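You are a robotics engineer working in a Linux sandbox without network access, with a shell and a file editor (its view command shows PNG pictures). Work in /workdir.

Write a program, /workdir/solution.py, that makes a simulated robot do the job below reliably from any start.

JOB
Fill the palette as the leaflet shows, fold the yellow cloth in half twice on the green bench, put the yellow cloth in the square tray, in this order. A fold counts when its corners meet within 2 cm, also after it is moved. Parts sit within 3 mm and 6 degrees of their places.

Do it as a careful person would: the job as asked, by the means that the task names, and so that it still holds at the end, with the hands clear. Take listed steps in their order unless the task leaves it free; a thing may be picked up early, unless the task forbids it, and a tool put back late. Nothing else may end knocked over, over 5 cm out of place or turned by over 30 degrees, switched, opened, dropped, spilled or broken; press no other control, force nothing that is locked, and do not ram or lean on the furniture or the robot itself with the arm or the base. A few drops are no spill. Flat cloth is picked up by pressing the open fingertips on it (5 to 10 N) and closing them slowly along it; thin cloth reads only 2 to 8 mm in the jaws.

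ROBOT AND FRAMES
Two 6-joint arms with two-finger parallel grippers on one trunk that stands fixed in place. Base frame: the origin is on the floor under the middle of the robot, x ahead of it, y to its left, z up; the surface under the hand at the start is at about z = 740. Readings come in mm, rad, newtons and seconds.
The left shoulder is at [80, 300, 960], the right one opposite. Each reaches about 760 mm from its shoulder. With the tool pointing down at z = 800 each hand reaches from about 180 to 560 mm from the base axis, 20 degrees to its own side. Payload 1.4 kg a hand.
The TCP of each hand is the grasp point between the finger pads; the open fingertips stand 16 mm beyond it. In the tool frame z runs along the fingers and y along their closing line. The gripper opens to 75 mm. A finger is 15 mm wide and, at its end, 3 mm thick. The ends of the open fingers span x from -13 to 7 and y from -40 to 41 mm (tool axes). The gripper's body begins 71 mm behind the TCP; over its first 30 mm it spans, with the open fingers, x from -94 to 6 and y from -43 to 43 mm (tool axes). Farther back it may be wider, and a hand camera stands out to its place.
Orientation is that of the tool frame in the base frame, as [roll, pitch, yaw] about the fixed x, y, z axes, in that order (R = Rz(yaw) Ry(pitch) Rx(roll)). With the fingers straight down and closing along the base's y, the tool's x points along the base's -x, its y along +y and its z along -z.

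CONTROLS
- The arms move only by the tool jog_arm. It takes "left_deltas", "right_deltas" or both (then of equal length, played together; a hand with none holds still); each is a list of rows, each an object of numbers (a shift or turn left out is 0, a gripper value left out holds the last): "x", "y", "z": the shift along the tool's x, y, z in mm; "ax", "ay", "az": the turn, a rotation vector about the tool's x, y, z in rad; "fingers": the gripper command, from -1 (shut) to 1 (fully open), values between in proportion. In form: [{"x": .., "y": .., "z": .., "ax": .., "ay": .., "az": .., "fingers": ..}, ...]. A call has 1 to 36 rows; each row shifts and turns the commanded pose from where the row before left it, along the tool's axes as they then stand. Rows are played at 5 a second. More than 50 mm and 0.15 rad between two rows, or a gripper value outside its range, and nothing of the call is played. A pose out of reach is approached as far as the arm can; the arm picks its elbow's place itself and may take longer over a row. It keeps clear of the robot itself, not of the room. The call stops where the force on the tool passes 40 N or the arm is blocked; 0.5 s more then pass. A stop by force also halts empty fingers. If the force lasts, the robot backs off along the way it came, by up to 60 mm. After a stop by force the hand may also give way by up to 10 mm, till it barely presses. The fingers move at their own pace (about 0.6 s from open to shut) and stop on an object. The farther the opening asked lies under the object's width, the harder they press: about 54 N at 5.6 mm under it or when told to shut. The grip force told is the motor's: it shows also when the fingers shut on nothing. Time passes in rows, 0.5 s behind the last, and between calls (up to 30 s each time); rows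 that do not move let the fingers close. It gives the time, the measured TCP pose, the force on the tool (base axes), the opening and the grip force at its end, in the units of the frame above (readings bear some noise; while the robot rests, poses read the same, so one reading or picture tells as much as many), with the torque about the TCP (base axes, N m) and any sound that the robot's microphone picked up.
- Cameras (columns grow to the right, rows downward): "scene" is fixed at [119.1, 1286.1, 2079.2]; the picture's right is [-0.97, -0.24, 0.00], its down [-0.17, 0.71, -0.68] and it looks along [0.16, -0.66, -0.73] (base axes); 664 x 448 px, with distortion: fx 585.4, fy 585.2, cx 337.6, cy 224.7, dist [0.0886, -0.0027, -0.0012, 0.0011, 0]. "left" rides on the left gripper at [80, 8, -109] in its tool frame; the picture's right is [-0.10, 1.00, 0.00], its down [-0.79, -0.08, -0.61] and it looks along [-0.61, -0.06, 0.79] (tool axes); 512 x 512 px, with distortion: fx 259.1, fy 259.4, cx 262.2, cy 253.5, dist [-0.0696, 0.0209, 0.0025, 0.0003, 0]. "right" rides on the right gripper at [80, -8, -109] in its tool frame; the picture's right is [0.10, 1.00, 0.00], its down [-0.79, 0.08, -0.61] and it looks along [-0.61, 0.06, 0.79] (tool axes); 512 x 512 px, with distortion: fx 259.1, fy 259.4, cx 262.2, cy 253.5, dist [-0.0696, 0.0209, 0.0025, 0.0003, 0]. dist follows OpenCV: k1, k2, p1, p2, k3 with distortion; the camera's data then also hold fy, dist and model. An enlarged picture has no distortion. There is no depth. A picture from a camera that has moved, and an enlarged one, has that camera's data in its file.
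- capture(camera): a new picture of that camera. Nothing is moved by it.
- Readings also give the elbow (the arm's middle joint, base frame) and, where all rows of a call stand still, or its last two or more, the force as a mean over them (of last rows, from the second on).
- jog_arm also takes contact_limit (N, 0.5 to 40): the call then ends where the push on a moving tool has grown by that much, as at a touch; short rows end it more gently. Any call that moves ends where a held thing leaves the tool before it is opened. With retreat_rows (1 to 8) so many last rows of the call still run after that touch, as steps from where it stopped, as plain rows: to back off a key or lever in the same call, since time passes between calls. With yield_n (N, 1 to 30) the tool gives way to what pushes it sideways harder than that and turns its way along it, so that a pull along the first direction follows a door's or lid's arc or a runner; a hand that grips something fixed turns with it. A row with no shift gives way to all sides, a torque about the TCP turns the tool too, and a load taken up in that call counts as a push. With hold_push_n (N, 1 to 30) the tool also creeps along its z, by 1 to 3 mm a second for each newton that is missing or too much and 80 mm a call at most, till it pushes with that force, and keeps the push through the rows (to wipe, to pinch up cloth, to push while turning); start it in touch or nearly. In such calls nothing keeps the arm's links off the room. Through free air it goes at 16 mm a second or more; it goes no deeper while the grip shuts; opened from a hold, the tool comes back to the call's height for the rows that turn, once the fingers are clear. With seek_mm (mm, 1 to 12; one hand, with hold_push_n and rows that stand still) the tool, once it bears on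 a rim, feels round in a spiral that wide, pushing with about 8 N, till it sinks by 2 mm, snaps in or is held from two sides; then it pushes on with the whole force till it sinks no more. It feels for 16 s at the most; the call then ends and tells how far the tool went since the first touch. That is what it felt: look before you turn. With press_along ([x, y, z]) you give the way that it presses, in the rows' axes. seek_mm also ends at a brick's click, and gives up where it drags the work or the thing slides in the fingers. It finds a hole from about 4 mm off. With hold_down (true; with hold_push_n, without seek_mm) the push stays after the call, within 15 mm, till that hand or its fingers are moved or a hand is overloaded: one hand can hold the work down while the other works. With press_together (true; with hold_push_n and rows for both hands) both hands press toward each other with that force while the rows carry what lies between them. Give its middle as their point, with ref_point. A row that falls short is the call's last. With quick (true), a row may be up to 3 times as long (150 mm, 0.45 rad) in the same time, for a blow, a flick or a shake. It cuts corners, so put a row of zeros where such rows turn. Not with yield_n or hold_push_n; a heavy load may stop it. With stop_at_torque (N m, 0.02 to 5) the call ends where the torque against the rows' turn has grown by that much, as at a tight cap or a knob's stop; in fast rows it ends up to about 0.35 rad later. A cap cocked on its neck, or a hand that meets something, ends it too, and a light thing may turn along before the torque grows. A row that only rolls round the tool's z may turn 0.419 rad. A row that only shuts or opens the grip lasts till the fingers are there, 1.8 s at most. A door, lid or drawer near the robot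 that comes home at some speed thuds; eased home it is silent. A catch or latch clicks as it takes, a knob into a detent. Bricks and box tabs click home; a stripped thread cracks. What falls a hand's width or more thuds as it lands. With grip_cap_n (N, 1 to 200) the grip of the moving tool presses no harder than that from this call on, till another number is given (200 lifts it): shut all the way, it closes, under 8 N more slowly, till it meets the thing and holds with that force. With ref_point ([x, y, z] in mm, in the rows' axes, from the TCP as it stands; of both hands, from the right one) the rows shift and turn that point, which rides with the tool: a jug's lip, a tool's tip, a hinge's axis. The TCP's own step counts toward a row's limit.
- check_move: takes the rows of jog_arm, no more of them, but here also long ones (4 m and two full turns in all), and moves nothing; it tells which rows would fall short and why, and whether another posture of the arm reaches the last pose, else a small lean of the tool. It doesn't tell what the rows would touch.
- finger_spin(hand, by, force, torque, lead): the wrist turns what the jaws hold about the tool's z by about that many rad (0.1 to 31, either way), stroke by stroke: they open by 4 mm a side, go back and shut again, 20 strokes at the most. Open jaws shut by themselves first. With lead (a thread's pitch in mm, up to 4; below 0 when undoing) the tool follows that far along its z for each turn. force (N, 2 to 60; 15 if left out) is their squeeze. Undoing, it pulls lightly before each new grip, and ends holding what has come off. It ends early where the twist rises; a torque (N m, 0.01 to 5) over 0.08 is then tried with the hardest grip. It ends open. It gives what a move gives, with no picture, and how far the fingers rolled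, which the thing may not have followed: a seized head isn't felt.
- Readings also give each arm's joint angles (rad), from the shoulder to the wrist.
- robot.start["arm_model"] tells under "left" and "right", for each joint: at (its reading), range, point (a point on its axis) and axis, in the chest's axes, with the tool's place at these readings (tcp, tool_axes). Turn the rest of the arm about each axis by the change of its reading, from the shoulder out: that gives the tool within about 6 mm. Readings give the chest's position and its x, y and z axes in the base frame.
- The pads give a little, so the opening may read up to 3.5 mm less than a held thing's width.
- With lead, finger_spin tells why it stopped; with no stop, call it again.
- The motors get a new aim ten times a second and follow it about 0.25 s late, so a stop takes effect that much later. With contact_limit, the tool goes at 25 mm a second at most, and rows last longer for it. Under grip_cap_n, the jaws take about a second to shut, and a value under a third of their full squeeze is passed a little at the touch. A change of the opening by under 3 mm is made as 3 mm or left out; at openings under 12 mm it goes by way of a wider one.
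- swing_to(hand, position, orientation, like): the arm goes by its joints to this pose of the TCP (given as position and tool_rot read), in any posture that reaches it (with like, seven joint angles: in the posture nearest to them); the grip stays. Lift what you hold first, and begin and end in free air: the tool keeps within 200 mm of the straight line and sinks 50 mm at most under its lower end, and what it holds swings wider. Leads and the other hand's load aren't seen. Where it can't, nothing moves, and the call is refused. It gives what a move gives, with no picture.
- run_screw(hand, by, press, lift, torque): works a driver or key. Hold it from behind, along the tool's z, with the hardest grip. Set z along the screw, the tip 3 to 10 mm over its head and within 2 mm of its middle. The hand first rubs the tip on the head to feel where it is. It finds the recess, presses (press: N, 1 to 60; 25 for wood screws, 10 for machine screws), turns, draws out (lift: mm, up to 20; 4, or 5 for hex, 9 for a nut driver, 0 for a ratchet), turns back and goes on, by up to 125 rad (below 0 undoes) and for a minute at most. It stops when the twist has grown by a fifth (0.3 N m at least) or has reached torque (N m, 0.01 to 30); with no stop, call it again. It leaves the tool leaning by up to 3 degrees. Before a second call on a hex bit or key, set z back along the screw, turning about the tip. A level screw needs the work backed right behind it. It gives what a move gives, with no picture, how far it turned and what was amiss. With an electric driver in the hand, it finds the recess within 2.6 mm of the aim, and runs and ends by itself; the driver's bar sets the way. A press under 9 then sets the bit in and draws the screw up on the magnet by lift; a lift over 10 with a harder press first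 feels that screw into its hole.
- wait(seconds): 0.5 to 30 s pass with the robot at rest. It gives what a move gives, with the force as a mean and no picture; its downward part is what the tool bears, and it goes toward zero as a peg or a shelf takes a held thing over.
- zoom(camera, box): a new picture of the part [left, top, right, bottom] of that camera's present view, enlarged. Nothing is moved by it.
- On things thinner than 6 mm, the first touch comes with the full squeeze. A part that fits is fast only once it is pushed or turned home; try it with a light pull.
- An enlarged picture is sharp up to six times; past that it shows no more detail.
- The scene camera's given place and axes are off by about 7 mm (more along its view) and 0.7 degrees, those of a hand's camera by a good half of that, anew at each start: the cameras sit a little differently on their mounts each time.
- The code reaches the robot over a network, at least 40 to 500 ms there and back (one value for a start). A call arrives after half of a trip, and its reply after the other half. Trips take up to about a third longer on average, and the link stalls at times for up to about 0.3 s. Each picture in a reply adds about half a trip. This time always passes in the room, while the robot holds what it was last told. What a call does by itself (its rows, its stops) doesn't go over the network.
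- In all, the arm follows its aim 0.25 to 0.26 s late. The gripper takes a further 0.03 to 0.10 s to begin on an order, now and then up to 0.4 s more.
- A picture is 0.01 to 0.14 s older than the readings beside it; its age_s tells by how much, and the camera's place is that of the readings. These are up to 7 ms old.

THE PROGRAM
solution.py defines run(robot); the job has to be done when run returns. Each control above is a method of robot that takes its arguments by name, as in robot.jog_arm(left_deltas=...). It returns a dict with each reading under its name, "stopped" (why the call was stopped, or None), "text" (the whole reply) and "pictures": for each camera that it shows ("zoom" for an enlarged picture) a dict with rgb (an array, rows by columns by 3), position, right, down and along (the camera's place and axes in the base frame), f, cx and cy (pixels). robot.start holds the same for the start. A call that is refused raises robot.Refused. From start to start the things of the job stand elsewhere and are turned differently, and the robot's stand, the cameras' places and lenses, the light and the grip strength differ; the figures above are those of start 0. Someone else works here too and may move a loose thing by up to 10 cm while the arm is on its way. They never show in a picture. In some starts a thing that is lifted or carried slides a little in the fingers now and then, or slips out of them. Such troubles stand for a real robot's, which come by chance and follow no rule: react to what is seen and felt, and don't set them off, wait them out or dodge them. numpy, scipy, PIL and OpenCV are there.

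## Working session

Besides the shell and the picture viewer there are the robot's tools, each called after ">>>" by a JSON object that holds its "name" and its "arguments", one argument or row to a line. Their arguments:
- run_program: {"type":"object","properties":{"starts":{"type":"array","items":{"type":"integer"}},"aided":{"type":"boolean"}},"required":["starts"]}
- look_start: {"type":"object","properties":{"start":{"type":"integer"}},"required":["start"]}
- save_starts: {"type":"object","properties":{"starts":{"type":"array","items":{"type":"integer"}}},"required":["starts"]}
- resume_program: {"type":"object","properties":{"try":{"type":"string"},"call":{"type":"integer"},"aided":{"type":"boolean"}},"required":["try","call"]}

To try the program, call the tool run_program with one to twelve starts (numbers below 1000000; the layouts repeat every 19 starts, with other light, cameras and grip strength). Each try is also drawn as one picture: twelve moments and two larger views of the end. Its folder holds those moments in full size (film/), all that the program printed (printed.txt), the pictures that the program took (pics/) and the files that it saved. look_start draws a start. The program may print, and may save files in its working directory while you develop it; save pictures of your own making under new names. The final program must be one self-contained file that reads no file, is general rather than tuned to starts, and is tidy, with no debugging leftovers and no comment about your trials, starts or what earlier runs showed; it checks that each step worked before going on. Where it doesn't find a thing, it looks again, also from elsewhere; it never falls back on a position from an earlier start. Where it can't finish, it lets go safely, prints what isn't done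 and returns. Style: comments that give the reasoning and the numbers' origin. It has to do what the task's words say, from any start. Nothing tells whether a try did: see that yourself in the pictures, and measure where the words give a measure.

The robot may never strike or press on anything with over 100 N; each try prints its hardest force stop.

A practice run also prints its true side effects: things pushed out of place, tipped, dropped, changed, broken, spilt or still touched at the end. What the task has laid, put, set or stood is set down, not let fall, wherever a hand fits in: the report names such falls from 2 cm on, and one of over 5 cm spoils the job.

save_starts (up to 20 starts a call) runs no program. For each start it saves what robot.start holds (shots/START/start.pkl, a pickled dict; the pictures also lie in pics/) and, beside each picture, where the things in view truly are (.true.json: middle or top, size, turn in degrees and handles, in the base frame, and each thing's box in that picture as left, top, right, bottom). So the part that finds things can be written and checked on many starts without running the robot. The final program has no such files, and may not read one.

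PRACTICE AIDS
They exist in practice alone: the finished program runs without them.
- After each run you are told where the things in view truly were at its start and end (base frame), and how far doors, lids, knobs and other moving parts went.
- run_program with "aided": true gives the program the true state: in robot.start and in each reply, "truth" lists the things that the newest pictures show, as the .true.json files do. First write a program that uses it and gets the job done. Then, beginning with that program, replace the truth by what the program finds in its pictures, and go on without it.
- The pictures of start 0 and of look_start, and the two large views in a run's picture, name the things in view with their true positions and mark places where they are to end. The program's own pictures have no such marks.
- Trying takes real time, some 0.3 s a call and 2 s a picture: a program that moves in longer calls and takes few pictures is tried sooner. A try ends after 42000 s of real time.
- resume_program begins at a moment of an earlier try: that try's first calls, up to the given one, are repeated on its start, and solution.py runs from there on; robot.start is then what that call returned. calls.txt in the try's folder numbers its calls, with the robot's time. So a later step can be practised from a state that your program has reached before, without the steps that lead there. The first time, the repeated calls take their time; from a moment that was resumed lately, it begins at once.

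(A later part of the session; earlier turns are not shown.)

```bash
cd /workdir; cat src/10_base.py src/20_view.py
```

```text
import cv2
import numpy as np
from scipy import ndimage
from scipy.optimize import least_squares
from scipy.spatial.transform import Rotation

# Lengths are in mm and angles in rad. A pose is a 4 x 4 matrix in the base frame.
DEG = np.pi / 180
UP = np.array([0.0, 0.0, 1.0])
BENCH = 740.0  # height of the bench top; the calibration takes it as its datum


class GiveUp(Exception):
    """A step can't be done."""


class Disturbed(Exception):
    """A move didn't run as planned; the step has to look again and start over."""


# ------------------------------------------------------------------ geometry

def rot_x(a):
    c, s = np.cos(a), np.sin(a)
    return np.array([[1, 0, 0], [0, c, -s], [0, s, c]])


def rot_y(a):
    c, s = np.cos(a), np.sin(a)
    return np.array([[c, 0, s], [0, 1, 0], [-s, 0, c]])


def rot_z(a):
    c, s = np.cos(a), np.sin(a)
    return np.array([[c, -s, 0], [s, c, 0], [0, 0, 1]])


def rot(vector):
    return cv2.Rodrigues(np.array(vector, float))[0]


def rot_vector(R):
    return Rotation.from_matrix(R).as_rotvec()


def pose(p=(0, 0, 0), R=np.eye(3)):
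    T = np.eye(4)
    T[:3, :3], T[:3, 3] = R, p
    return T


def inverse(T):
    return pose(-T[:3, :3].T @ T[:3, 3], T[:3, :3].T)


def apply(T, points):
    return np.asarray(points, float) @ T[:3, :3].T + T[:3, 3]


def shifted(T, by):
    return pose(T[:3, 3] + by, T[:3, :3])


def norm(v):
    return np.linalg.norm(v, axis=-1)


def unit(v):
    v = np.asarray(v, float)
    return v / np.maximum(norm(v), 1e-9)[..., None]


def heading(v):
    return np.arctan2(v[1], v[0])


def level(angle):
    """The level unit vector with that heading."""
    return np.array([np.cos(angle), np.sin(angle), 0.0])


def wrap(angle):
    return (angle + np.pi) % (2 * np.pi) - np.pi


def at_height(xy, z):
    return np.array([xy[0], xy[1], z], float)


def hand_down(yaw, lean=0.0, toward=None):
    """Fingers down with the camera looking along `yaw`, then leant so that they point `toward` a heading."""
    toward = yaw if toward is None else toward
    return rot_z(toward) @ rot_y(-lean) @ rot_z(yaw - toward) @ rot_y(np.pi)


# ------------------------------------------------------------------ the arms

# Link lengths of robot.start["arm_model"], brought to zero angles. Joints: base yaw, three
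# parallel pitches, wrist yaw, roll. The left arm is the mirror image of the right one.
UPPER_ARM, FOREARM, WRIST, SHOULDER_OUT = 264.0, np.array([-60.0, 0, 245.0]), 74.0, 20.0
WRIST_TO_TCP = np.array([44.0, 0, 166.3])
# The joints' ranges; the elbow's begins where the arm is straight (0.24 rad).
JOINT_LOW = np.array([-2.5, -1.53, 0.30, -1.53, -1.53, -2.05])
JOINT_HIGH = np.array([2.5, 2.05, 3.05, 1.53, 1.53, 2.05])
ROW_MM, ROW_RAD, CALL_ROWS = 45.0, 0.135, 36  # just inside the limits of jog_arm
ROW_JOINT = 0.16  # what a joint follows in one row without falling behind
JAW = 75.0
# What the calibration expects of an arm (see Arm.set_errors), and the spread about it.
USUAL_ERRORS = np.r_[np.zeros(6), np.array([0.3, 0.1, 0.9]) * DEG, np.zeros(9)]
ERROR_SPREAD = np.r_[np.array([0.7, 0.6, 0.6, 2.0, 2.0, 3.0, 0.3, 0.3, 0.3]) * DEG,
                     np.full(3, 4.0), np.full(3, 0.4 * DEG), np.full(3, 4.0)]
# Outermost points of a hand (tool axes): open fingertips, finger roots, body, camera, wrist motors.
HAND = np.array([[x, side * y, z] for side in (-1, 1) for x, y, z in
                 [(6, 40, 16), (-4, 40, 16), (10, 68, -68), (-94, 68, -68), (98, 22, -95), (98, 22, -130),
                  (-95, 45, -170), (5, 45, -170), (-95, 45, -280), (5, 45, -280)]], float)


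class Arm:
    """Kinematics of one arm, and the map between the poses that are read and the true ones."""

    def __init__(self, name, start):
        self.name = name
        self.side = 1 if name == "left" else -1
        self.base = np.array([60.0, 300.0 * self.side, 960.0])
        self.update(start)
        self.aim = self.read                # the commanded pose, in the terms of the readings
        self.opening = self.width           # the commanded opening
        self.given_mount = inverse(self.read) @ camera_pose(start["pictures"][name])
        self.white_balance = np.ones(3, np.float32)
        self.set_errors(USUAL_ERRORS)
        self.lens = View(start["pictures"][name], self)

    def update(self, reply):
        turn = Rotation.from_euler("xyz", reply[self.name + "_tool_rot"]).as_matrix()
        self.read = pose(reply[self.name + "_position"], turn)
        self.width = reply[self.name + "_gripper_width"]
        self.force = np.array(reply[self.name + "_ft_force"])

    def set_errors(self, errors):
        """Six joint zero errors, three sags, the camera's shift and turn, and the TCP's error amid its work space."""
        self.errors = errors
        middle = self.joints(pose(self.base + [330, 0, -160], hand_down(0)))
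        self.offset = errors[15:18] + (self.forward(middle) - self.forward(middle + self.bend(middle)))[:3, 3]
        self.mount = pose(self.given_mount[:3, 3] + errors[9:12], rot(errors[12:15]) @ self.given_mount[:3, :3])

    def bend(self, q):
        """How far the links stand from their motors: a zero error, and a sag that grows with the lever."""
        upper, fore, hand = np.sin(q[1]), np.sin(q[1] + q[2] - 0.24), np.sin(q[1] + q[2] + q[3])
        levers = [0, upper + 0.6 * fore + 0.2 * hand - 0.8, fore + 0.3 * hand - 0.9, hand, 0, 0]
        return self.errors[:6] + np.r_[0, self.errors[6:9], 0, 0] * levers

    def forward(self, q):
        pitch = np.cumsum(q[1:4])
        wrist = (rot_y(pitch[0]) @ UP * UPPER_ARM + rot_y(pitch[1]) @ FOREARM
                 + rot_y(pitch[2]) @ UP * WRIST + [SHOULDER_OUT, 0, 0])
        R = rot_z(q[0]) @ rot_y(pitch[2]) @ rot_x(q[4]) @ rot_z(q[5])
        return pose(self.base + rot_z(q[0]) @ wrist + R @ WRIST_TO_TCP, R)

    def joints(self, T):
        """The elbow-up joint angles of a pose; too far away, they are those of the straight arm."""
        wrist = T[:3, 3] - T[:3, :3] @ WRIST_TO_TCP - self.base
        yaw = heading(wrist)
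        M = rot_z(-yaw) @ T[:3, :3]
        pitch = np.arctan2(M[0, 2], M[2, 2]) % (2 * np.pi)
        out = norm(wrist[:2]) - SHOULDER_OUT - WRIST * np.sin(pitch)
        up = wrist[2] - WRIST * np.cos(pitch)
        fore = norm(FOREARM)
        bow = np.arccos(np.clip((out ** 2 + up ** 2 - UPPER_ARM ** 2 - fore ** 2) / (2 * UPPER_ARM * fore), -1, 1))
        shoulder = np.arctan2(out, up) - np.arctan2(fore * np.sin(bow), UPPER_ARM + fore * np.cos(bow))
        elbow = bow + np.arctan2(-FOREARM[0], FOREARM[2])
        return np.array([yaw, shoulder, elbow, pitch - shoulder - elbow,
                         -np.arcsin(np.clip(M[1, 2], -1, 1)), np.arctan2(M[1, 0], M[1, 1])])

    def true_of(self, read):
        q = self.joints(read)
        return shifted(self.forward(q + self.bend(q)), self.offset)

    def motors_for(self, T):
        q = self.joints(shifted(T, -self.offset))
        return q - self.bend(q - self.bend(q))

    def slack(self, T):
        """How far (rad) the nearest joint is from its end at a true pose; below 0 it is out of reach."""
        q = self.joints(shifted(T, -self.offset))
        if q[2] < JOINT_LOW[2]:
            return -1.0
        q = q - self.bend(q)
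        return min((q - JOINT_LOW).min(), (JOINT_HIGH - q).min())

    @property
    def pose(self):
        return self.true_of(self.read)

    @property
    def goal(self):
        """The true pose that the present command stands for."""
        return self.true_of(self.aim)

    def between(self, start, q_end, share):
        """A straight line for the TCP, with the turn of a move by joints, which never winds the wrist up."""
        q_start = self.joints(start)
        by_joints = self.forward(q_start + share * (q_end - q_start))
        straight = pose((1 - share) * start[:3, 3] + share * self.forward(q_end)[:3, 3], by_joints[:3, :3])
        for part in np.linspace(1, 0, 11):
            T = shifted(by_joints, part * (straight[:3, 3] - by_joints[:3, 3]))
            q = self.joints(T)
            if np.all(q > JOINT_LOW) and np.all(q < JOINT_HIGH):
                break
        return T


class Rig:
    """The robot: moves in true poses, and pictures with true camera poses."""

    def __init__(self, robot):
        self.robot = robot
        self.left, self.right = Arm("left", robot.start), Arm("right", robot.start)
        self.arms = (self.left, self.right)

    def other(self, arm):
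        return self.right if arm is self.left else self.left

    def take(self, reply):
        for arm in self.arms:
            arm.update(reply)
        return reply

    def wait(self, seconds=0.5):
        self.take(self.robot.wait(seconds=seconds))

    def send(self, rows, **options):
        """Plays rows ({arm: list}); gives why they were stopped, or None."""
        for first in range(0, len(next(iter(rows.values()))), CALL_ROWS):
            deltas = {arm.name + "_deltas": part[first:first + CALL_ROWS] for arm, part in rows.items()}
            reply = self.take(self.robot.jog_arm(**deltas, **options))
            if reply["stopped"] or "out of reach" in reply["text"]:
                return reply["stopped"] or "the hand fell short"
        return None

    def play(self, paths, step=ROW_MM, opening=None, loaded=False, **options):
        """Moves the arms together through true poses ({arm: [poses]}), `step` mm a row at most.

        `loaded` tells that the hands are meant to end held back by something.
        """
        aims = {arm: [arm.aim] for arm in paths}
        for ends in zip(*paths.values()):
            if any(arm.slack(T) < 0 for arm, T in zip(paths, ends)):
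                raise Disturbed("a pose is out of reach")
            goals = [arm.motors_for(T) for arm, T in zip(paths, ends)]
            count = 1
            while True:
                legs = [[aims[arm][-1]] + [arm.between(aims[arm][-1], q, (i + 1) / count) for i in range(count)]
                        for arm, q in zip(paths, goals)]
                steps = [inverse(a) @ b for leg in legs for a, b in zip(leg, leg[1:])]
                turns = [np.abs(np.diff([arm.joints(T) for T in leg], axis=0)).max() for arm, leg in zip(paths, legs)]
                excess = max(max(norm(d[:3, 3]) / step, norm(rot_vector(d[:3, :3])) / ROW_RAD) for d in steps)
                excess = max(excess, min(max(turns) / ROW_JOINT, 30 / count))
                if excess <= 1:
                    break
                count = int(np.ceil(count * excess))
            for arm, leg in zip(paths, legs):
                aims[arm] += leg[1:]
        rows = {}
        for arm, chain in aims.items():
            if opening is not None:
                arm.opening = opening
            steps = [inverse(a) @ b for a, b in zip(chain, chain[1:])]
            rows[arm] = [dict(zip(("x", "y", "z", "ax", "ay", "az", "fingers"),
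                                  map(float, [*d[:3, 3], *rot_vector(d[:3, :3]), finger_command(arm.opening)])))
                         for d in steps]
        stopped = self.send(rows, **options)
        for arm, chain in aims.items():
            # The robot doesn't tell its command, and shifts it at stops and after pressing. In free
            # air the tool rests within 5 mm of it, so the readings draw the belief back.
            miss = inverse(chain[-1]) @ arm.read
            share = 1.0 if stopped else 0.0 if loaded else 1.0 if norm(miss[:3, 3]) > 7 else 0.4
            arm.aim = chain[-1] @ pose(share * miss[:3, 3], rot(share * rot_vector(miss[:3, :3])))
        return stopped

    def move_both(self, paths, **options):
        stopped = self.play(paths, **options)
        if stopped:
            raise Disturbed(stopped)

    def move(self, arm, *path, **options):
        self.move_both({arm: list(path)}, **options)

    def settle(self, goals, within=1.5, tries=4):
        """Takes out what the joints' friction leaves between the hands and their poses ({arm: pose})."""
        for _ in range(tries):
            off = {arm: [T] for arm, T in goals.items() if norm(T[:3, 3] - arm.pose[:3, 3]) > within}
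            if not off:
                return
            for arm in off:
                arm.aim = arm.read
            self.move_both(off)

    def fingers(self, arms, opening, rows=1, **options):
        """Brings the jaws to an opening, evenly over so many rows."""
        steps = {arm: [{"fingers": finger_command(w)} for w in np.linspace(arm.opening, opening, rows + 1)[1:]] for arm in arms}
        for arm in arms:
            arm.opening = opening
        return self.send(steps, **options)

    def look(self, arm, box=None):
        """A picture of a hand's camera, enlarged to a box of its pixels if one is given."""
        for _ in range(4):
            if box is None:
                picture = self.robot.capture(camera=arm.name)["pictures"][arm.name]
            else:
                picture = self.robot.zoom(camera=arm.name, box=[int(v) for v in box])["pictures"]["zoom"]
            before, arm.read = arm.read, camera_pose(picture) @ inverse(arm.given_mount)
            # A picture is older than its pose, so it only counts if the arm has been at rest.
            if norm(arm.read[:3, 3] - before[:3, 3]) < 0.6:
                break
        return View(picture, arm)


def finger_command(opening):
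    return float(np.clip(2 * opening / JAW - 1, -1, 1))


def camera_pose(picture):
    axes = np.column_stack([picture["right"], picture["down"], picture["along"]])
    return pose(picture["position"], Rotation.from_matrix(axes).as_matrix())


# ------------------------------------------------------------------ pictures

# A finger as two convex parts (tool axes, y from its pad outward), and the outline of the hand's
# body as its camera sees it; both measured on pictures of one hand taken by the other.
FINGER = [np.array([[6, 0, 16], [6, 2.5, 16], [-4, 0, 16], [-4, 2.5, 16], [8, 0, -10], [8, 6.5, -10],
                    [-25, 0, -10], [-25, 6.5, -10]], float),
          np.array([[8, 0, -10], [8, 6.5, -10], [-25, 0, -10], [-25, 6.5, -10], [10, 0, -68], [10, 30, -68],
                    [-85, 0, -68], [-85, 30, -68]], float)]
BODY_OUTLINE = np.array([[x, y, z] for x in (6, -85) for y in (-58, 58) for z in (-72, -115)], float)


class View:
    """A picture of a hand's camera with its lens and its true pose."""

    def __init__(self, picture, arm):
        self.rgb = picture["rgb"]
        self.focal = np.array([picture["f"], picture.get("fy", picture["f"])], float)
        self.centre = np.array([picture["cx"], picture["cy"]], float)
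        self.dist = np.array(picture.get("dist", np.zeros(5)), float)
        self.arm, self.read, self.width = arm, arm.read, arm.width
        self.colour = self.rgb * arm.white_balance

    @property
    def pose(self):
        return self.arm.true_of(self.read) @ self.arm.mount

    def pixels(self, local):
        """Pixels of points that are given in the camera's frame."""
        depth = np.maximum(local[..., 2], 1.0)
        x, y = local[..., 0] / depth, local[..., 1] / depth
        k1, k2, p1, p2, k3 = self.dist
        r = np.minimum(x * x + y * y, 4.0)
        gain = 1 + r * (k1 + r * (k2 + r * k3))
        bent = [x * gain + 2 * p1 * x * y + p2 * (r + 2 * x * x), y * gain + p1 * (r + 2 * y * y) + 2 * p2 * x * y]
        return np.stack(bent, -1) * self.focal + self.centre

    def project(self, points):
        return self.pixels(apply(inverse(self.pose), points))

    def local_rays(self, pixels):
        K = np.array([[self.focal[0], 0, self.centre[0]], [0, self.focal[1], self.centre[1]], [0, 0, 1]])
        flat = cv2.undistortPointsIter(np.array(pixels, float).reshape(-1, 1, 2), K, self.dist, None, None,
                                       (cv2.TERM_CRITERIA_COUNT, 12, 0)).reshape(-1, 2)
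        return np.column_stack([flat, np.ones(len(flat))]).reshape(np.shape(pixels)[:-1] + (3,))

    def on_plane(self, pixels, z):
        T = self.pose
        rays = self.local_rays(pixels) @ T[:3, :3].T
        return T[:3, 3] + rays * (z - T[2, 3]) / np.minimum(rays[..., 2:], -0.05)

    def inside(self, pixels, margin=2):
        return np.all((pixels > margin) & (pixels < np.array(self.rgb.shape[1::-1]) - 1 - margin), axis=-1)

    def silhouette(self, local, margin):
        """Mask of the convex hull of points in the camera's frame, grown by `margin` pixels."""
        mask = np.zeros(self.rgb.shape[:2], np.uint8)
        hull = cv2.convexHull(np.clip(self.pixels(local), -5000, 5000).round().astype(np.int32))
        cv2.fillConvexPoly(mask, hull, 1)
        cv2.polylines(mask, [hull], True, 1, max(1, int(round(2 * margin))))
        return mask > 0

    def clear_of_hand(self, margin=1.5):
        """Mask of the pixels that the camera's own hand doesn't hide; the margin is in mm."""
        to_camera = inverse(self.arm.mount)
        parts = [BODY_OUTLINE] + [(part + [0, self.width / 2, 0]) * [1, side, 1] for part in FINGER for side in (-1, 1)]
        return ~np.any([self.silhouette(apply(to_camera, part), margin * self.focal[0] / 140) for part in parts], axis=0)

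    def from_above(self, image, grid, z):
        """An image of this view as it lies on a level plane; 0 where the view doesn't reach."""
        pixels = self.project(grid.points(z)).astype(np.float32)
        return cv2.remap(image.astype(np.float32), pixels[..., 0], pixels[..., 1], cv2.INTER_LINEAR)


class Grid:
    """A map of the bench: columns run along the base's x, rows along its y."""

    def __init__(self, low, high, cell):
        self.low, self.cell = np.array(low[:2], float), cell
        self.shape = tuple(np.ceil((np.array(high[:2]) - self.low) / cell).astype(int)[::-1] + 1)

    def points(self, z):
        rows, columns = np.indices(self.shape)
        return np.dstack([self.low[0] + columns * self.cell, self.low[1] + rows * self.cell, np.full(self.shape, z)])

    def place(self, cells):
        """Base x, y of (column, row)."""
        return self.low + np.asarray(cells, float) * self.cell

    def cells(self, points):
        return (np.asarray(points, float)[..., :2] - self.low) / self.cell

    def sample(self, image, points):
        return sample(image, self.cells(points))


def sample(image, pixels):
    return ndimage.map_coordinates(np.asarray(image, np.float32), [pixels[..., 1], pixels[..., 0]], order=1, mode="nearest")


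def blur(image, sigma):
    return cv2.GaussianBlur(np.asarray(image, np.float32), (0, 0), sigma)


def rectangle_edges(middle, half, z, spacing):
    """Points along a level rectangle's sides, clear of its corners, and their outward normals."""
    points, normals = [], []
    for axis in (0, 1):
        for sign in (-1, 1):
            span = half[1 - axis] - 2
            for along in np.linspace(-span, span, max(2, int(2 * span / spacing))):
                normal = np.eye(3)[axis] * sign
                points.append(at_height(middle, z) + normal * half[axis] + np.eye(3)[1 - axis] * along)
                normals.append(normal)
    return np.array(points), np.array(normals)


def find_edges(image, pixels, directions, reach):
    """The steepest rise along each direction within `reach` pixels: its offset and its height."""
    span = np.arange(-reach - 1, reach + 1.01, 0.5)
    values = sample(image, pixels[:, None] + directions[:, None] * span[:, None])
    rise, middle = values[:, 4:] - values[:, :-4], span[2:-2]
    peak, each = np.clip(rise.argmax(1), 1, rise.shape[1] - 2), np.arange(len(pixels))
    before, top, after = rise[each, peak - 1], rise[each, peak], rise[each, peak + 1]
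    fraction = np.clip(0.5 * (before - after) / np.minimum(before - 2 * top + after, -1e-6), -1, 1)
    return middle[peak] + 0.5 * fraction, top


def fit_edges(view, image, T, points, normals, reaches, least_rise, usable=None, prior=None):
    """Refines a thing's pose T in the camera's frame, till its edges lie where the image rises along their normals.

    `prior` holds the tolerated shifts and turns of the first guess, in the thing's axes. Gives
    the pose and, for each point, whether an edge was found there.
    """
    tangents = np.cross(normals, UP)
    guess = T
    for reach in reaches:
        pixels = view.pixels(apply(T, points))
        across = unit(view.pixels(apply(T, points + tangents)) - pixels)[:, ::-1] * [1, -1]
        across *= np.sign(((view.pixels(apply(T, points + normals)) - pixels) * across).sum(1))[:, None]
        offset, rise = find_edges(image, pixels, across, reach)
        seen = (rise > least_rise) & view.inside(pixels)
        if usable is not None:
            seen &= sample(usable, pixels) > 0.99
        if seen.sum() < 8:
            return guess, np.zeros(len(points), bool)
        target = pixels + across * offset[:, None]

        def misses(change):
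            moved = T @ pose(change[:3], rot(change[3:]))
            return ((view.pixels(apply(moved, points)) - target) * across).sum(1)

        for _ in range(4):
            miss = misses(np.zeros(6))
            slopes = np.column_stack([(misses(1e-4 * e) - miss) / 1e-4 for e in np.eye(6)])
            weights = seen / (1 + (miss / (reach / 5)) ** 2)
            gone = inverse(guess) @ T
            hold = np.full(6, 1e-6) if prior is None else 1 / np.square(prior)
            change = -np.linalg.solve(slopes.T @ (slopes * weights[:, None]) + np.diag(hold),
                                      slopes.T @ (weights * miss) + hold * np.r_[gone[:3, 3], rot_vector(gone[:3, :3])])
            T = T @ pose(change[:3], rot(change[3:]))
    return T, seen & (np.abs(misses(np.zeros(6))) < 0.4 * reaches[-1])
```

```bash
cd /workdir; cat src/30_calib.py src/35_bench.py
```

```text
# ------------------------------------------------------------------ the palette, and the calibration on it

# The palette's frame lies in the middle of its top, with x toward the mixing dishes. Its
# measures were taken from enlarged pictures; a well has 0.8 mm of play on each side of a pan.
PALETTE_HALF, PALETTE_TOP = (100.0, 60.0), BENCH + 16
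WELL_HALF, WELL_DEPTH = (13.8, 19.8), 8.0
WELLS = np.array([[x, y, 0.0] for y in (32, -32) for x in (-77, -43, -9, 25)])
PAN = np.array([26.0, 38.0, 18.0])
CORNERS = np.array([[-1, -1], [1, -1], [1, 1], [-1, 1]], float)
PALETTE_CORNERS = np.column_stack([CORNERS * PALETTE_HALF, np.zeros(4)])


def box_points(size):
    """Corners of a box whose frame lies in the middle of its top."""
    return np.array([[*(corner * size[:2] / 2), z] for corner in CORNERS for z in (0, -size[2])])


def match_shape(image, grid, shape, reach, yaws):
    """Where a turned template fits a map best: its score and pose. shape(x, y) gives its weights."""
    span = np.arange(-np.ceil(reach / grid.cell), np.ceil(reach / grid.cell) + 1) * grid.cell
    X, Y = np.meshgrid(span, span)
    best = (-np.inf, None)
    for yaw in yaws:
        weights = shape(X * np.cos(yaw) + Y * np.sin(yaw), Y * np.cos(yaw) - X * np.sin(yaw)).astype(np.float32)
        score = cv2.filter2D(image.astype(np.float32), -1, weights, borderType=cv2.BORDER_CONSTANT)
        row, column = np.unravel_index(score.argmax(), score.shape)
        if score[row, column] > best[0]:
            best = (score[row, column], pose(at_height(grid.place([column, row]), 0), rot_z(yaw)))
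    return best


def within(x, y, half, middle=(0, 0)):
    return (abs(x - middle[0]) < half[0]) & (abs(y - middle[1]) < half[1])


def fit_palette(view, guess, filled=(), hidden=None, rough=False):
    """The palette's pose in the camera's frame from its edges, or None; `filled` wells hold a pan.

    A `rough` fit also finds the camera's tilt and height; otherwise these are trusted.
    """
    T = inverse(view.pose) @ guess
    scale = view.focal[0] / norm(T[:3, 3])  # pixels a mm
    # Blue tells the china best from both the green bench and the dark wells.
    image, usable = blur(view.colour[..., 2], 0.7), view.clear_of_hand()
    if hidden is not None:
        usable &= ~hidden
    for index in filled:
        usable &= ~view.silhouette(apply(T, box_points(PAN * [1, 1, 0.55]) + WELLS[index] + UP * 10), 2 * scale)
    outline, outward = rectangle_edges((0, 0), PALETTE_HALF, 0, 5)
    parts = [(outline, -outward)] + [rectangle_edges(well, WELL_HALF, 0, 3) for i, well in enumerate(WELLS) if i not in filled]
    points, normals = (np.vstack(part) for part in zip(*parts))
    last = max(2.5, 1.2 * scale)
    prior = [8, 8, 8, 3 * DEG, 3 * DEG, 8 * DEG] if rough else [4, 4, 1.5, 0.2 * DEG, 0.2 * DEG, 3 * DEG]
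    T, found = fit_edges(view, image, T, points, normals, np.geomspace((10 if rough else 5) * scale + 1, last, 5), 12, usable, prior)
    pixels = view.pixels(apply(T, points))
    open_points = view.inside(pixels) & (sample(usable, pixels) > 0.99)
    return T if found.sum() >= max(25, 0.75 * open_points.sum()) else None


def search_palette(view, filled=(), near=None):
    """The palette's pose in the camera's frame, or None; searched anywhere or `near` a pose."""
    def shape(x, y):
        body = within(x, y, PALETTE_HALF)
        wells = [within(x, y, WELL_HALF, well) for well in WELLS]
        china = body & ~np.any(wells, axis=0)
        dark = np.any([within(x, y, np.add(PALETTE_HALF, 10)) & ~body] + [w for i, w in enumerate(wells) if i not in filled], axis=0)
        return china / china.sum() - dark / dark.sum()

    if near is None:
        grid, yaws = Grid((100, -300), (800, 800), 3.0), np.arange(0, 360, 4) * DEG
    else:
        grid, yaws = Grid(near[:2, 3] - 250, near[:2, 3] + 250, 3.0), heading(near[:3, 0]) + np.arange(-42, 43, 3) * DEG
    # In blue the china is about twice as bright as the bench and the wells, whatever the light.
    blue, clear = blur(view.colour[..., 2], 0.8), view.clear_of_hand()
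    contrast = np.log(np.clip(blue / np.median(blue[clear]), 0.7, 2.5)) * clear
    score, guess = match_shape(view.from_above(contrast, grid, PALETTE_TOP), grid, shape, 132, yaws)
    return fit_palette(view, shifted(guess, UP * PALETTE_TOP), filled, rough=True) if score > 0.15 else None


def fingertips(views):
    """Rays (camera frame, at depth 1) to the open fingertips, with the side they are on.

    In the median of pictures from many poses the dark fingers stand before an even ground.
    """
    view, rays, fine = views[0], [], 4
    bright = np.median([each.colour.max(2) for each in views], axis=0).astype(np.float32)
    for side in (-1, 1):
        tip = apply(inverse(view.arm.given_mount), TIP + [0, side * (JAW / 2 + 1), 0])
        half = 22  # pixels; the camera may sit up to 10 mm off
        left, top = view.pixels(tip).round().astype(int) - half
        window = cv2.resize(bright[top:top + 3 * half, left:left + 2 * half], None, fx=fine, fy=fine, interpolation=cv2.INTER_CUBIC)
        dark, light = np.percentile(window[-half * fine:], 15), np.percentile(window[:half * fine], 30)
        labels, _ = ndimage.label(window < (dark + light) / 2)
        rows, columns = np.nonzero(labels == np.bincount(labels[-1], minlength=2)[1:].argmax() + 1)
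        if light > 1.3 * dark and rows.size and rows.min() > 0:
            end = np.array([columns[rows <= rows.min() + fine].mean() + 0.5, rows.min()]) / fine - 0.5
            rays.append((side, view.local_rays(end + [left, top])))
    return rays


TIP = np.array([5.5, 0, 16.0])  # the corner of a fingertip that ends its outline in the hand's camera


def hand_is_clear(arm, T, floor, margin=0.08):
    """Whether the arm reaches T with all of the hand above `floor` and clear of the robot's chest plate."""
    points = apply(T, HAND)
    by_chest = (points[:, 0] < 140) & (points[:, 2] < 1100)  # the plate reaches to x = 130
    return arm.slack(T) > margin and points[:, 2].min() > floor and not by_chest.any()


def camera_on(arm, R, target, distance, ray=(0.0, -0.42)):
    """The TCP pose, turned as R, whose camera has `target` at that distance along a ray (x, y at depth 1)."""
    return pose(target - R @ apply(arm.mount, unit([*ray, 1]) * distance), R)


def calibration_poses(arm, palette, count):
    """Poses that see all the palette and, together, tell most about the arm's errors."""
    rng = np.random.default_rng(0)
    errors, candidates = arm.errors, []
    toward_palette = heading(palette[:3, 3] - arm.base)
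    for _ in range(4000):
        R = hand_down(toward_palette + rng.uniform(-1.7, 1.7), rng.uniform(0, 0.9), rng.uniform(-np.pi, np.pi))
        T = camera_on(arm, R, palette[:3, 3], rng.uniform(220, 400), (rng.uniform(-0.5, 0.5), rng.uniform(-0.6, -0.35)))
        seen = apply(inverse(T @ arm.mount) @ palette, PALETTE_CORNERS)
        rays = seen[:, :2] / seen[:, 2:]
        steep = unit(apply(T, arm.mount[:3, 3]) - palette[:3, 3])[2] > 0.6
        if (steep and np.abs(rays).max() < 0.92 and rays[:, 1].max() < -0.16 and hand_is_clear(arm, T, BENCH + 100, 0.15)
                and apply(T, HAND)[:, 0].max() < palette[0, 3] + 300):
            read = arm.forward(arm.motors_for(T))
            seen_as = inverse(arm.true_of(read) @ arm.mount) @ palette
            slopes = []
            for change in np.diag(ERROR_SPREAD) * 0.01:
                arm.set_errors(errors + change)
                slopes.append(sighting_miss(arm, read, palette, seen_as) / 0.01)
            arm.set_errors(errors)
            slopes += [sighting_miss(arm, read, moved_palette(palette, change), seen_as) / 0.01
                       for change in np.diag(PALETTE_SPREAD) * 0.01]
            candidates.append((T, np.array(slopes) @ np.array(slopes).T))
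            if len(candidates) == 120:
                break
    known, chosen = np.eye(len(ERROR_SPREAD) + len(PALETTE_SPREAD)), []
    for _ in range(min(count, len(candidates))):
        T, gain = candidates.pop(int(np.argmax([np.linalg.slogdet(known + gain)[1] for _, gain in candidates])))
        known += gain
        chosen.append(T)
    # Steep views come first: they are the ones that can be read while the camera's tilt is still unknown.
    return sorted(chosen, key=lambda T: unit(palette[:3, 3] - apply(T, arm.mount[:3, 3]))[2])


PALETTE_SPREAD = np.array([30.0, 30.0, 1.0, 10 * DEG])


def moved_palette(palette, change):
    return pose(palette[:3, 3] + change[:3], rot_z(change[3]) @ palette[:3, :3])


def sighting_miss(arm, read, palette, seen_as):
    """How badly the model explains a sighting, in units of the joints' play (0.7 mm, 0.25 degrees)."""
    expected = inverse(arm.true_of(read) @ arm.mount) @ palette
    return np.r_[(expected[:3, 3] - seen_as[:3, 3]) / 0.7, rot_vector(expected[:3, :3].T @ seen_as[:3, :3]) / (0.25 * DEG)]


def lying_flat(T, z):
    return pose(at_height(T[:3, 3], z), rot_z(heading(T[:3, 0])))


def adjust(arms, sightings, tips):
    """Fits the arms' errors and the palette's pose to all sightings (view, palette in its frame)."""
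    first = lying_flat(sightings[0][0].pose @ sightings[0][1], PALETTE_TOP)
    size = len(ERROR_SPREAD)

    def misses(x):
        palette = moved_palette(first, x[-4:] * PALETTE_SPREAD)
        parts = []
        for index, arm in enumerate(arms):
            arm.set_errors(USUAL_ERRORS + x[index * size:(index + 1) * size] * ERROR_SPREAD)
            for side, ray in tips.get(arm, []):
                tip = apply(inverse(arm.mount), TIP + [0, side * (JAW / 2 + 1), 0])
                parts.append((tip - ray * tip[2])[:2] / 0.25)
        parts += [sighting_miss(view.arm, view.read, palette, seen_as) for view, seen_as in sightings]
        # Large misses count less, so that one wrong sighting can't bend the fit.
        data = np.concatenate(parts)
        return np.r_[data / (1 + (data / 3) ** 2) ** 0.25, x]

    x = least_squares(misses, np.zeros(size * len(arms) + 4), method="lm", xtol=1e-4, ftol=1e-5).x
    misses(x)
    return moved_palette(first, x[-4:] * PALETTE_SPREAD)


def parked(arm):
    """A pose out to the arm's own side, where it is in no picture's and no move's way."""
    return pose([230, arm.side * 520, 1000], hand_down(arm.side * 0.6))


def first_sighting(rig):
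    """Looks down on the bench from one place after another, till the palette shows."""
    for place in ([310, 330, 1000], [380, 200, 990], [380, 460, 990], [240, 330, 1020], [330, 60, 960]):
        rig.move(rig.left, pose(place, hand_down(0)))
        view = rig.look(rig.left)
        seen_as = search_palette(view)
        if seen_as is not None:
            return view, seen_as
    raise GiveUp("the palette is nowhere to be seen")


def balance_white(arm, sightings):
    """Takes a camera's colour cast out, with the china between the rows of wells as the known white."""
    spine = np.array([[x, 0, 0] for x in range(-90, 40, 5)], float)
    colours = np.vstack([np.column_stack([sample(view.rgb[..., c], view.pixels(apply(seen_as, spine))) for c in range(3)])
                         for view, seen_as in sightings if view.arm is arm])
    colours = colours[colours.max(1) <= max(245, np.percentile(colours.max(1), 20))]
    arm.white_balance = np.median(colours[:, 1:2] / colours, axis=0).astype(np.float32)


def calibrate(rig):
    """Learns the true poses of both hands and their cameras from pictures of the palette; gives its pose."""
    for _ in range(3):
        rig.move(rig.right, parked(rig.right))
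        sightings, views, tips = [first_sighting(rig)], [], {}
        palette = adjust(rig.arms, sightings, tips)
        for arm in rig.arms:
            for T in calibration_poses(arm, palette, 7):
                rig.play({arm: [T]})
                views.append(rig.look(arm))
                seen_as = search_palette(views[-1], near=palette)
                if seen_as is not None:
                    sightings.append((views[-1], seen_as))
                    palette = adjust(rig.arms, sightings, tips)
            tips[arm] = fingertips([view for view in views if view.arm is arm])
            rig.move(arm, parked(arm))
        # The early pictures were read with the errors unknown; now they are read again.
        sightings = [(view, fit_palette(view, palette, rough=True)) for view in views]
        sightings = [(view, seen_as) for view, seen_as in sightings if seen_as is not None]
        if min(sum(view.arm is arm for view, _ in sightings) for arm in rig.arms) >= 5:
            palette = adjust(rig.arms, sightings, tips)
            # Misses of twice the joints' play mean that the palette was moved meanwhile.
            if np.std([sighting_miss(view.arm, view.read, palette, seen_as) for view, seen_as in sightings]) < 2:
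                for arm in rig.arms:
                    balance_white(arm, sightings)
                return palette
    raise GiveUp("the pictures of the palette don't agree")


# ------------------------------------------------------------------ the bench

# Under white light the bench has a hue of 85 to 110 degrees and a saturation near 0.18; board
# and tray have 30 to 35 and 0.4 to 0.55, the cloth 37 to 50 (60 in a glare) and 0.6 or more.
TIPS = np.array([1.0, 0.0, 16.0])  # the middle of the fingertips' ends, in tool axes


def hue_and_saturation(colour):
    hsv = cv2.cvtColor(np.asarray(colour, np.float32).reshape(-1, 1, 3), cv2.COLOR_RGB2HSV).reshape(np.shape(colour))
    return hsv[..., 0], hsv[..., 1]


def materials(view):
    """Masks of the bench's green, of wood and of the cloth's yellow."""
    hue, saturation = hue_and_saturation(blur(view.colour, 0.7))
    clear = view.clear_of_hand()
    green = (hue > 62) & (hue < 135) & (saturation > 0.085) & (saturation < 0.32)
    yellow = (hue < 64) & (saturation > np.interp(hue, [33, 38, 50], [1.0, 0.55, 0.38]))
    wood = (hue > 27) & (hue < 42) & (saturation > 0.25) & (saturation < 0.66) & ~yellow
    return green & clear, wood & clear, yellow & clear


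def depth_inside(mask, cell):
    """How far (mm) each cell of a mask lies from its edge."""
    return cv2.distanceTransform(mask.astype(np.uint8), cv2.DIST_L2, cv2.DIST_MASK_PRECISE) * cell


def largest_part(mask):
    labels, count = ndimage.label(mask)
    return labels == np.bincount(labels.ravel(), minlength=2)[1:].argmax() + 1


def on_tips(point, R):
    """The TCP pose that puts the fingertips at a point."""
    return pose(point - R @ TIPS, R)


def tips_of(T):
    return apply(T, TIPS)


class Bench:
    """Maps of the bench, from pictures that both hands take from high above it."""

    grid = Grid((100, -600), (860, 760), 3.0)

    def __init__(self, views, palette):
        self.views, grid = views, self.grid
        votes = np.zeros((5,) + grid.shape)
        for view in views:
            green, wood, yellow = materials(view)
            # At half a pan's height, a cell is free air if bench or board shows behind it.
            for index, (mask, height) in enumerate([(green, 0), (wood, 9), (yellow, 5), (green | wood, 14), (view.clear_of_hand(), 14)]):
                votes[index] += view.from_above(mask, grid, BENCH + height)
        green, self.wood, yellow, free = votes[:4] > 0.5 * np.maximum(votes[4], 1)
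        self.bare = ndimage.binary_opening(votes[0] > 0.5, iterations=2)
        self.cloth = largest_part(ndimage.binary_opening(yellow, iterations=2))
        self.to_cloth = depth_inside(~self.cloth, grid.cell)
        points = grid.points(PALETTE_TOP)
        local = apply(inverse(palette), points)
        self.palette = within(local[..., 0], local[..., 1], np.add(PALETTE_HALF, 4))
        x = points[..., 0]
        self.near = np.percentile(np.where(green, x, np.inf).min(1)[green.any(1)], 30)
        # All else that stands there is either large, as the leaflet and the shelves are, or may be a pan.
        standing = ~free & ~self.palette & (self.to_cloth > 6)
        solid = depth_inside(depth_inside(~standing, grid.cell) < 7, grid.cell) > 40
        self.large = depth_inside(~solid, grid.cell) < 36
        self.small = standing & ~self.large & (x > self.near)
        self.far = ndimage.minimum_filter1d(np.where(self.large & (x > 450), x, x.max()).min(1), 11)

    def has_room(self, points):
        """Whether points are clear of what stands at the back; the leaflet leans back by 0.73 mm a mm."""
        far = np.interp(points[:, 1], self.grid.low[1] + np.arange(len(self.far)) * self.grid.cell, self.far)
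        return np.all(points[:, 0] < far + 0.6 * (points[:, 2] - BENCH))

    def allows(self, arm, T, floor=BENCH + 30, margin=0.05):
        """Whether the arm reaches T, with the hand's body above `floor` and all of the hand in free room."""
        points = apply(T, HAND)
        return (points[HAND[:, 2] < 0, 2].min() > floor and hand_is_clear(arm, T, BENCH - 25, margin)
                and self.has_room(points[HAND[:, 2] < 0]))


def survey(rig, palette):
    """Looks over the whole bench with both hands, near to far, and parks them."""
    views = []
    rig.move_both({arm: [above(arm)] for arm in rig.arms}, opening=JAW)
    for x, z, lean in ((250, 1020, 0.0), (380, 1000, 0.15), (460, 1020, 0.42)):
        rig.move_both({arm: [pose([x, y, z], hand_down(0, lean))] for arm, y in zip(rig.arms, (330, -180))})
        views += [rig.look(arm) for arm in rig.arms]
    rig.move(rig.right, parked(rig.right))
    return Bench(views, palette)


def above(arm, height=BENCH + 130, T=None):
    """A pose, or the present one, raised till the fingertips are at a height; far out it also draws back."""
    low = arm.goal if T is None else T
    T = shifted(low, UP * max(0, height - tips_of(low)[2]))
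    while arm.slack(T) < 0.02 and norm(T[:2, 3] - arm.base[:2]) > 300:
        T = shifted(T, -5 * level(heading(T[:3, 3] - arm.base)))
    return T if arm.slack(T) >= 0 else low


def zoom_on(rig, arm, point, span):
    """An enlarged picture that is `span` mm wide at a point, or as near to it as the camera's field goes."""
    local = apply(inverse(arm.pose @ arm.mount), point)
    half = np.clip(span / 2 * arm.lens.focal[0] / norm(local), 43, 255)
    middle = np.clip(arm.lens.pixels(local), half, 512 - half)
    return rig.look(arm, [*(middle - half), *(middle + half)])


def hover(rig, bench, arm, point, distance, turn=0.0):
    """Brings a hand's camera to look at a point from as steeply above as it gets; tells whether it could."""
    outward = heading(point - arm.base)
    for lean in np.arange(0, 0.9, 0.08):
        for yaw in (turn, turn + 0.9, turn - 0.9, 1.7, -1.7):
            T = camera_on(arm, hand_down(outward + yaw, lean, outward), point, distance, (0, -0.55))
            if tips_of(T)[2] > BENCH + 70 and bench.allows(arm, T, BENCH + 90, 0.08):
                rig.move(arm, above(arm, min(tips_of(T)[2], BENCH + 100)), T)
                return True
    return False


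def leaning(arm, tips, yaw, margin=0.08):
    """The fingertips at a point, the hand turned to `yaw` and leant outward no more than the reach needs."""
    for lean in np.arange(0, 1.5, 0.05):
        T = on_tips(tips, hand_down(yaw, lean, heading(tips - arm.base)))
        if arm.slack(T) > margin:
            return T
    raise Disturbed("a point is out of reach")


def yaw_of(T):
    return heading(np.cross(T[:3, 1], UP))


def stance(bench, arm, tips, across, margin=0.06):
    """The easiest pose with the fingertips on a point and the jaws closing along a heading, and its cost."""
    best = (None, np.inf)
    for yaw in (across - np.pi / 2, across + np.pi / 2):
        for lean in np.arange(-0.5, 0.71, 0.05):
            T = on_tips(tips, hand_down(yaw, lean))
            cost = abs(lean) + 0.2 * abs(arm.joints(T)[5])
            if cost < best[1] and bench.allows(arm, T, BENCH + 25, margin) and arm.slack(shifted(T, UP * 30)) > 0.01:
                best = (T, cost)
    return best


def pinch(rig, grips, opening, force=7.0):
    """Presses open fingertips on cloth ({arm: pose}) and shuts them slowly along it."""
    rig.move_both({arm: [above(arm, BENCH + 90), above(arm, BENCH + 90, T), shifted(T, UP * 30)] for arm, T in grips.items()}, opening=opening)
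    rig.move_both({arm: [shifted(T, UP * 10)] for arm, T in grips.items()}, step=25)
    rig.settle({arm: shifted(T, UP * 10) for arm, T in grips.items()}, 2, 3)
    for arm, T in grips.items():
        rig.play({arm: [shifted(T, -UP * 2)]}, step=6)
        openings = np.r_[np.full(4, opening), np.linspace(opening, 0, 9), 0]
        rig.send({arm: [{"fingers": finger_command(w)} for w in openings]}, hold_push_n=force,
                 press_along=[float(v) for v in T[:3, :3].T @ -UP])
        arm.opening, arm.aim = 0, arm.read


def draw_cloth_aside(rig, bench, height):
    """Takes the cloth where it is widest, and draws it to a bare place away from the pans."""
    grid, points = bench.grid, bench.grid.points(BENCH)
    middle = points[np.unravel_index(depth_inside(bench.cloth, grid.cell).argmax(), grid.shape)]
    taken = depth_inside(bench.bare | (bench.to_cloth < 12), grid.cell) < 12
    # A hidden pan most likely lies under the cloth's side that is toward the palette.
    cost = 2.0 * taken + (bench.to_cloth < 35) * np.clip(0.3 + (points[..., 1] - middle[1]) / 100, 0, 1.5)
    moves = []
    for by in (length * level(angle) for length in (70, 100, 130) for angle in np.arange(0, 2 * np.pi, 0.25)):
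        for arm in rig.arms:
            if norm((middle + by - arm.base)[:2]) < 540 and (middle + by)[0] > 220:
                moves.append((grid.sample(cost, points[bench.cloth] + by).mean() + norm(middle - arm.base) / 5000, arm, by))
    _, arm, by = min(moves, key=lambda move: move[0])
    T, _ = stance(bench, arm, middle, heading(cv2.PCACompute(points[bench.cloth], None)[1][0]) + np.pi / 2)
    if T is None:
        raise GiveUp("the hand can't get at the cloth")
    note('aside', arm.name, middle, by)
    rig.move(rig.other(arm), above(rig.other(arm)), parked(rig.other(arm)))
    pinch(rig, {arm: T}, 55, 5.0)
    rig.play({arm: [leaning(arm, middle + share * by + UP * z, yaw_of(T)) for share, z in ((0, height), (1, height), (1, 12))]}, step=25)
    rig.fingers([arm], 55)
    rig.move(arm, above(arm), parked(arm))
```

```bash
cd /workdir; cat src/40_pans.py
```

```text
# ------------------------------------------------------------------ finding the pans

# What the leaflet shows: the wells' colours in the order of WELLS (the far row first, each row
# ending at the mixing dishes), and the order of its numbered steps.
WELL_COLOURS = ["yellow", "orange", "red", "purple", "blue", "green", "brown", "black"]
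STEPS = ["orange", "yellow", "purple", "red", "green", "blue", "black", "brown"]
# A pan's frame lies in the middle of its top, which is a slab of paint inside a white rim.
PAINT_HALF = np.array([11.5, 17.5])
PAINT = box_points(np.r_[2 * PAINT_HALF, 1.0])
SHELL = box_points(PAN - UP) - UP
MIDDLE = -UP * PAN / 2
PAINT_MISS = 0.12  # a whole paint's outline fits to 0.06 mm; one that is partly hidden misses by twice that or more
# The paints under white light: hue in degrees, and saturation. Brown is a dark orange.
PAINTS = {"red": (0, 0.70), "orange": (23, 0.66), "yellow": (52, 0.75),
          "green": (130, 0.48), "blue": (226, 0.66), "purple": (280, 0.52)}


class Pan:
    """A pan's pose, its paint's hue and brightness; without a hue, only its white shell was seen."""

    def __init__(self, T, hue=None, shade=0.0):
        self.pose, self.hue, self.shade = T, hue, shade
        self.middle = apply(T, MIDDLE)
        self.standing = int(np.abs(T[2, :3]).argmax())  # which of its axes is the upright one
        self.up = T[:3, self.standing] * np.sign(T[2, self.standing])
        self.upright = T[2, 2] > 0.75

    def gap(self, points):
        """How far the nearest of some points is from the pan."""
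        return norm(np.maximum(np.abs(apply(inverse(self.pose), points) - MIDDLE) - PAN / 2, 0)).min()


def hue_of(colour):
    return "orange" if colour == "brown" else colour


def paint_masks(view):
    """Masks that may hold a paint, with its hue's name; the limits vary, since the light does."""
    colour = blur(view.colour, 0.8)
    hue, saturation = hue_and_saturation(colour)
    for name, (middle, usual) in PAINTS.items():
        in_hue = np.abs((hue - middle + 180) % 360 - 180) < (18 if middle > 90 else 11)
        for share in (0.5, 0.7, 0.85):
            yield name, in_hue & (saturation > share * usual)
    grey = np.ptp(colour, axis=2) < 8 + 0.06 * colour[..., 1]
    for limit in (60, 85, 115, 150):
        yield "black", grey & (colour[..., 1] < limit)


def hull_points(contour):
    """Evenly spaced points on a contour's convex hull."""
    hull = cv2.convexHull(contour)[:, 0].astype(float)
    closed = np.vstack([hull, hull[:1]])
    run = np.r_[0, np.cumsum(norm(np.diff(closed, axis=0)))]
    return np.column_stack([np.interp(np.linspace(0, run[-1], 80, endpoint=False), run, closed[:, k]) for k in (0, 1)])


def paint_edge(view, contour, reach):
    """Points near a contour's convex hull where paint meets white rim, and their outward normals."""
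    points = hull_points(contour)
    outward = unit(np.roll(points, -2, axis=0) - np.roll(points, 2, axis=0))[:, ::-1] * [1, -1]
    outward *= np.sign(((points - points.mean(0)) * outward).sum(1))[:, None]
    # Each paint is dark in at least one of the three colours.
    offset, _ = find_edges(blur(view.colour.min(2), 1.0), points, outward, max(2.0, reach))
    return points + outward * offset[:, None], outward


def outline_misses(view, T, model, outline):
    """How far (pixels) points of an outline lie outside that of a convex body at T in the camera's frame."""
    corners = view.pixels(apply(T, model))
    corners = corners[cv2.convexHull(corners.astype(np.float32), returnPoints=False)[:, 0]]
    outward = unit(np.roll(corners, -1, axis=0) - corners)[:, ::-1] * [1, -1]
    return (outline @ outward.T - (corners * outward).sum(1)).max(1)


def fit_outline(view, guess, model, outline, free=range(6)):
    """The pose (base frame) at which a body has that outline, and the mean miss in mm.

    `free` tells which of its shifts along and turns about x, y and z are unknown.
    """
    to_camera = inverse(view.pose)
    scale = view.focal[0] / max(100.0, apply(to_camera, guess[:3, 3])[2])

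    def moved(x):
        change = np.eye(6)[:, list(free)] @ (x - 100)  # the offset keeps the solver's probing steps at a micron
        return pose(guess[:3, 3] + change[:3], rot(change[3:] / 20) @ guess[:3, :3])

    fit = least_squares(lambda x: outline_misses(view, to_camera @ moved(x), model, outline) / scale,
                        np.full(len(free), 100.0), loss="soft_l1", f_scale=0.15, diff_step=1e-5, max_nfev=40)
    return moved(fit.x), np.minimum(np.abs(fit.fun), 2).mean()


def paint_pose(view, outline):
    """The pose of the pan whose paint has that outline, and the mean miss."""
    quad = cv2.convexHull(outline.astype(np.float32))
    for slack in np.arange(0.01, 0.2, 0.01):
        corners = cv2.approxPolyDP(quad, slack * cv2.arcLength(quad, True), True)[:, 0]
        if len(corners) <= 4:
            break
    if len(corners) != 4:
        return None, np.inf
    # Which sides are the long ones, and which way the face slopes, is settled by the best fit.
    guesses = []
    for first in (0, 1):
        rays = view.local_rays(np.roll(corners[::-1], first, axis=0))[:, :2].copy()
        flat = np.column_stack([CORNERS * PAINT_HALF, np.zeros(4)])
        for turn, shift in zip(*cv2.solvePnPGeneric(flat, rays, np.eye(3), None, flags=cv2.SOLVEPNP_IPPE)[1:3]):
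            if np.isfinite(turn).all():
                guesses.append(view.pose @ pose(shift[:, 0], rot(turn[:, 0])))
        guesses += [lying_flat(T, T[2, 3]) for T in guesses[-1:]]
    fits = [fit_outline(view, T, PAINT, outline) for T in guesses]
    return min((fit for fit in fits if faces_camera(view, fit[0])), key=lambda fit: fit[1], default=(None, np.inf))


def faces_camera(view, T):
    return T[:3, 2] @ (view.pose[:3, 3] - T[:3, 3]) > 0


def pans_in(view, near=None, within=np.inf):
    """The pans whose whole paint shows in an enlarged picture; only those `within` mm of a point if one is given."""
    clear, found = view.clear_of_hand(0), []
    height = BENCH + 25 if near is None else near[2]
    for name, mask in paint_masks(view):
        mask = cv2.morphologyEx(mask.astype(np.uint8), cv2.MORPH_OPEN, np.ones((3, 3), np.uint8))
        for contour in cv2.findContours(mask, cv2.RETR_LIST, cv2.CHAIN_APPROX_NONE)[0]:
            area, middle = cv2.contourArea(contour), contour[:, 0].mean(0)
            if area < 300 or area < 0.9 * cv2.contourArea(cv2.convexHull(contour)) or not view.inside(contour[:, 0]).all():
                continue
            place = view.on_plane(middle, height)
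            scale = view.focal[0] / apply(inverse(view.pose), place)[2]  # pixels a mm
            if not 150 < area / scale ** 2 < 1500 or not sample(clear & (mask > 0), middle[None])[0]:
                continue
            if near is not None and norm(place - near) > within:
                continue
            if any(norm(middle - view.project(pan.pose[:3, 3])) < 6 * scale for pan in found):
                continue
            outline, outward = paint_edge(view, contour, 0.8 * scale)
            inner = np.median(view.colour[cv2.drawContours(np.zeros_like(mask), [contour], 0, 1, -1) > 0], axis=0)
            white = np.percentile(sample(view.colour.min(2), outline + outward * 0.9 * scale), 75)
            if white > 1.3 * inner.min():
                T, miss = paint_pose(view, outline)
                if miss < PAINT_MISS and BENCH - 6 < apply(T, SHELL)[:, 2].min() < height + 15:
                    found.append(Pan(T, name, inner.max() / white))
    return found


def follow_paint(view, T):
    """The pose of a pan that is known to within 3 mm, or None. Unlike the search by colour, this also works in deep shade."""
    scale = view.focal[0] / apply(inverse(view.pose), T[:3, 3])[2]
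    for reach, free in ((3.0, (0, 1, 5)), (1.5, range(6)), (0.7, range(6))):
        outline, _ = paint_edge(view, view.project(apply(T, PAINT)).astype(np.float32), reach * scale)
        T, miss = fit_outline(view, T, PAINT, outline, free)
    return T if miss < PAINT_MISS else None


def white_shell(view, near):
    """The pan at a place that shows no paint, taken to face away from the camera; or None."""
    colour = blur(view.colour, 0.8)
    ground = np.any(materials(view), axis=0)
    pale = view.clear_of_hand() & ~ndimage.binary_opening(ground, iterations=2) & (hue_and_saturation(colour)[1] < 0.2)
    pale = cv2.morphologyEx(pale.astype(np.uint8), cv2.MORPH_OPEN, np.ones((9, 9), np.uint8))
    scale = view.focal[0] / apply(inverse(view.pose), near)[2]
    fits = []
    for contour in cv2.findContours(pale, cv2.RETR_EXTERNAL, cv2.CHAIN_APPROX_NONE)[0]:
        outline = hull_points(contour)
        if 400 < cv2.contourArea(cv2.convexHull(contour)) / scale ** 2 < 2400 and norm(outline.mean(0) - view.project(near)) < 20 * scale:
            # On its side, on its end or upside down; on the bench, the board or the palette.
            for axis, lying in enumerate([rot_y(np.pi / 2), rot_x(np.pi / 2), rot_x(np.pi)]):
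                for floor in (0, 9, 16):
                    middle = view.on_plane(outline.mean(0), BENCH + floor + PAN[axis] / 2)
                    guesses = [pose(middle, rot_z(yaw) @ lying) for yaw in np.arange(0, np.pi, 0.2)]
                    guess = min(guesses, key=lambda T: np.abs(outline_misses(view, inverse(view.pose) @ T, SHELL - MIDDLE, outline)).mean())
                    fits.append(fit_outline(view, guess, SHELL - MIDDLE, outline, (0, 1, 5)))
    T, miss = min(fits, key=lambda fit: fit[1], default=(None, np.inf))
    if miss > 0.6:
        return None
    return Pan(T @ pose(R=rot_x(np.pi * faces_camera(view, T))) @ pose(-MIDDLE))


def seat(palette, colour):
    """The pose of a pan that sits in its well."""
    return palette @ pose(WELLS[WELL_COLOURS.index(colour)] + UP * (PAN[2] - WELL_DEPTH))


def pan_spots(bench, arm):
    """Places in an arm's reach where something of a pan's size stands, the likeliest first."""
    points, spots = bench.grid.points(BENCH + 20), []
    depth = depth_inside(bench.small, bench.grid.cell) * (norm(points[..., :2] - arm.base[:2]) < 680)
    while depth.max() > 5.5 and len(spots) < 16:
        cell = np.unravel_index(depth.argmax(), depth.shape)
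        spots.append(points[cell])
        depth[norm(points - points[cell]) < 30] = 0
    return spots


def pans_at(rig, bench, spot, known, first=0.0):
    """The pans besides the known ones that show from close above a spot; a bare shell is looked at from three sides."""
    pans, shell = [], None
    for turn in (0.0, 1.3, -1.3):
        if not hover(rig, bench, rig.left, spot, 205, first + turn):
            break
        view = zoom_on(rig, rig.left, spot, 135)
        pans += [pan for pan in pans_in(view) if all(norm(pan.middle - other.middle) > 15 for other in known + pans)]
        if any(norm(pan.middle - spot) < 26 for pan in pans):
            return pans
        shell = shell or white_shell(view, spot - UP * 6)
        if shell is None:
            break
    return pans + [shell] * (shell is not None)


def loose_pans(rig, bench, count, turn):
    """Looks closely at all that may be a pan, till so many are found."""
    pans = []
    for spot in pan_spots(bench, rig.left):
        if len(pans) < count and all(norm(pan.middle - spot) > 26 for pan in pans):
            pans += pans_at(rig, bench, spot, pans, turn)
    return pans
```

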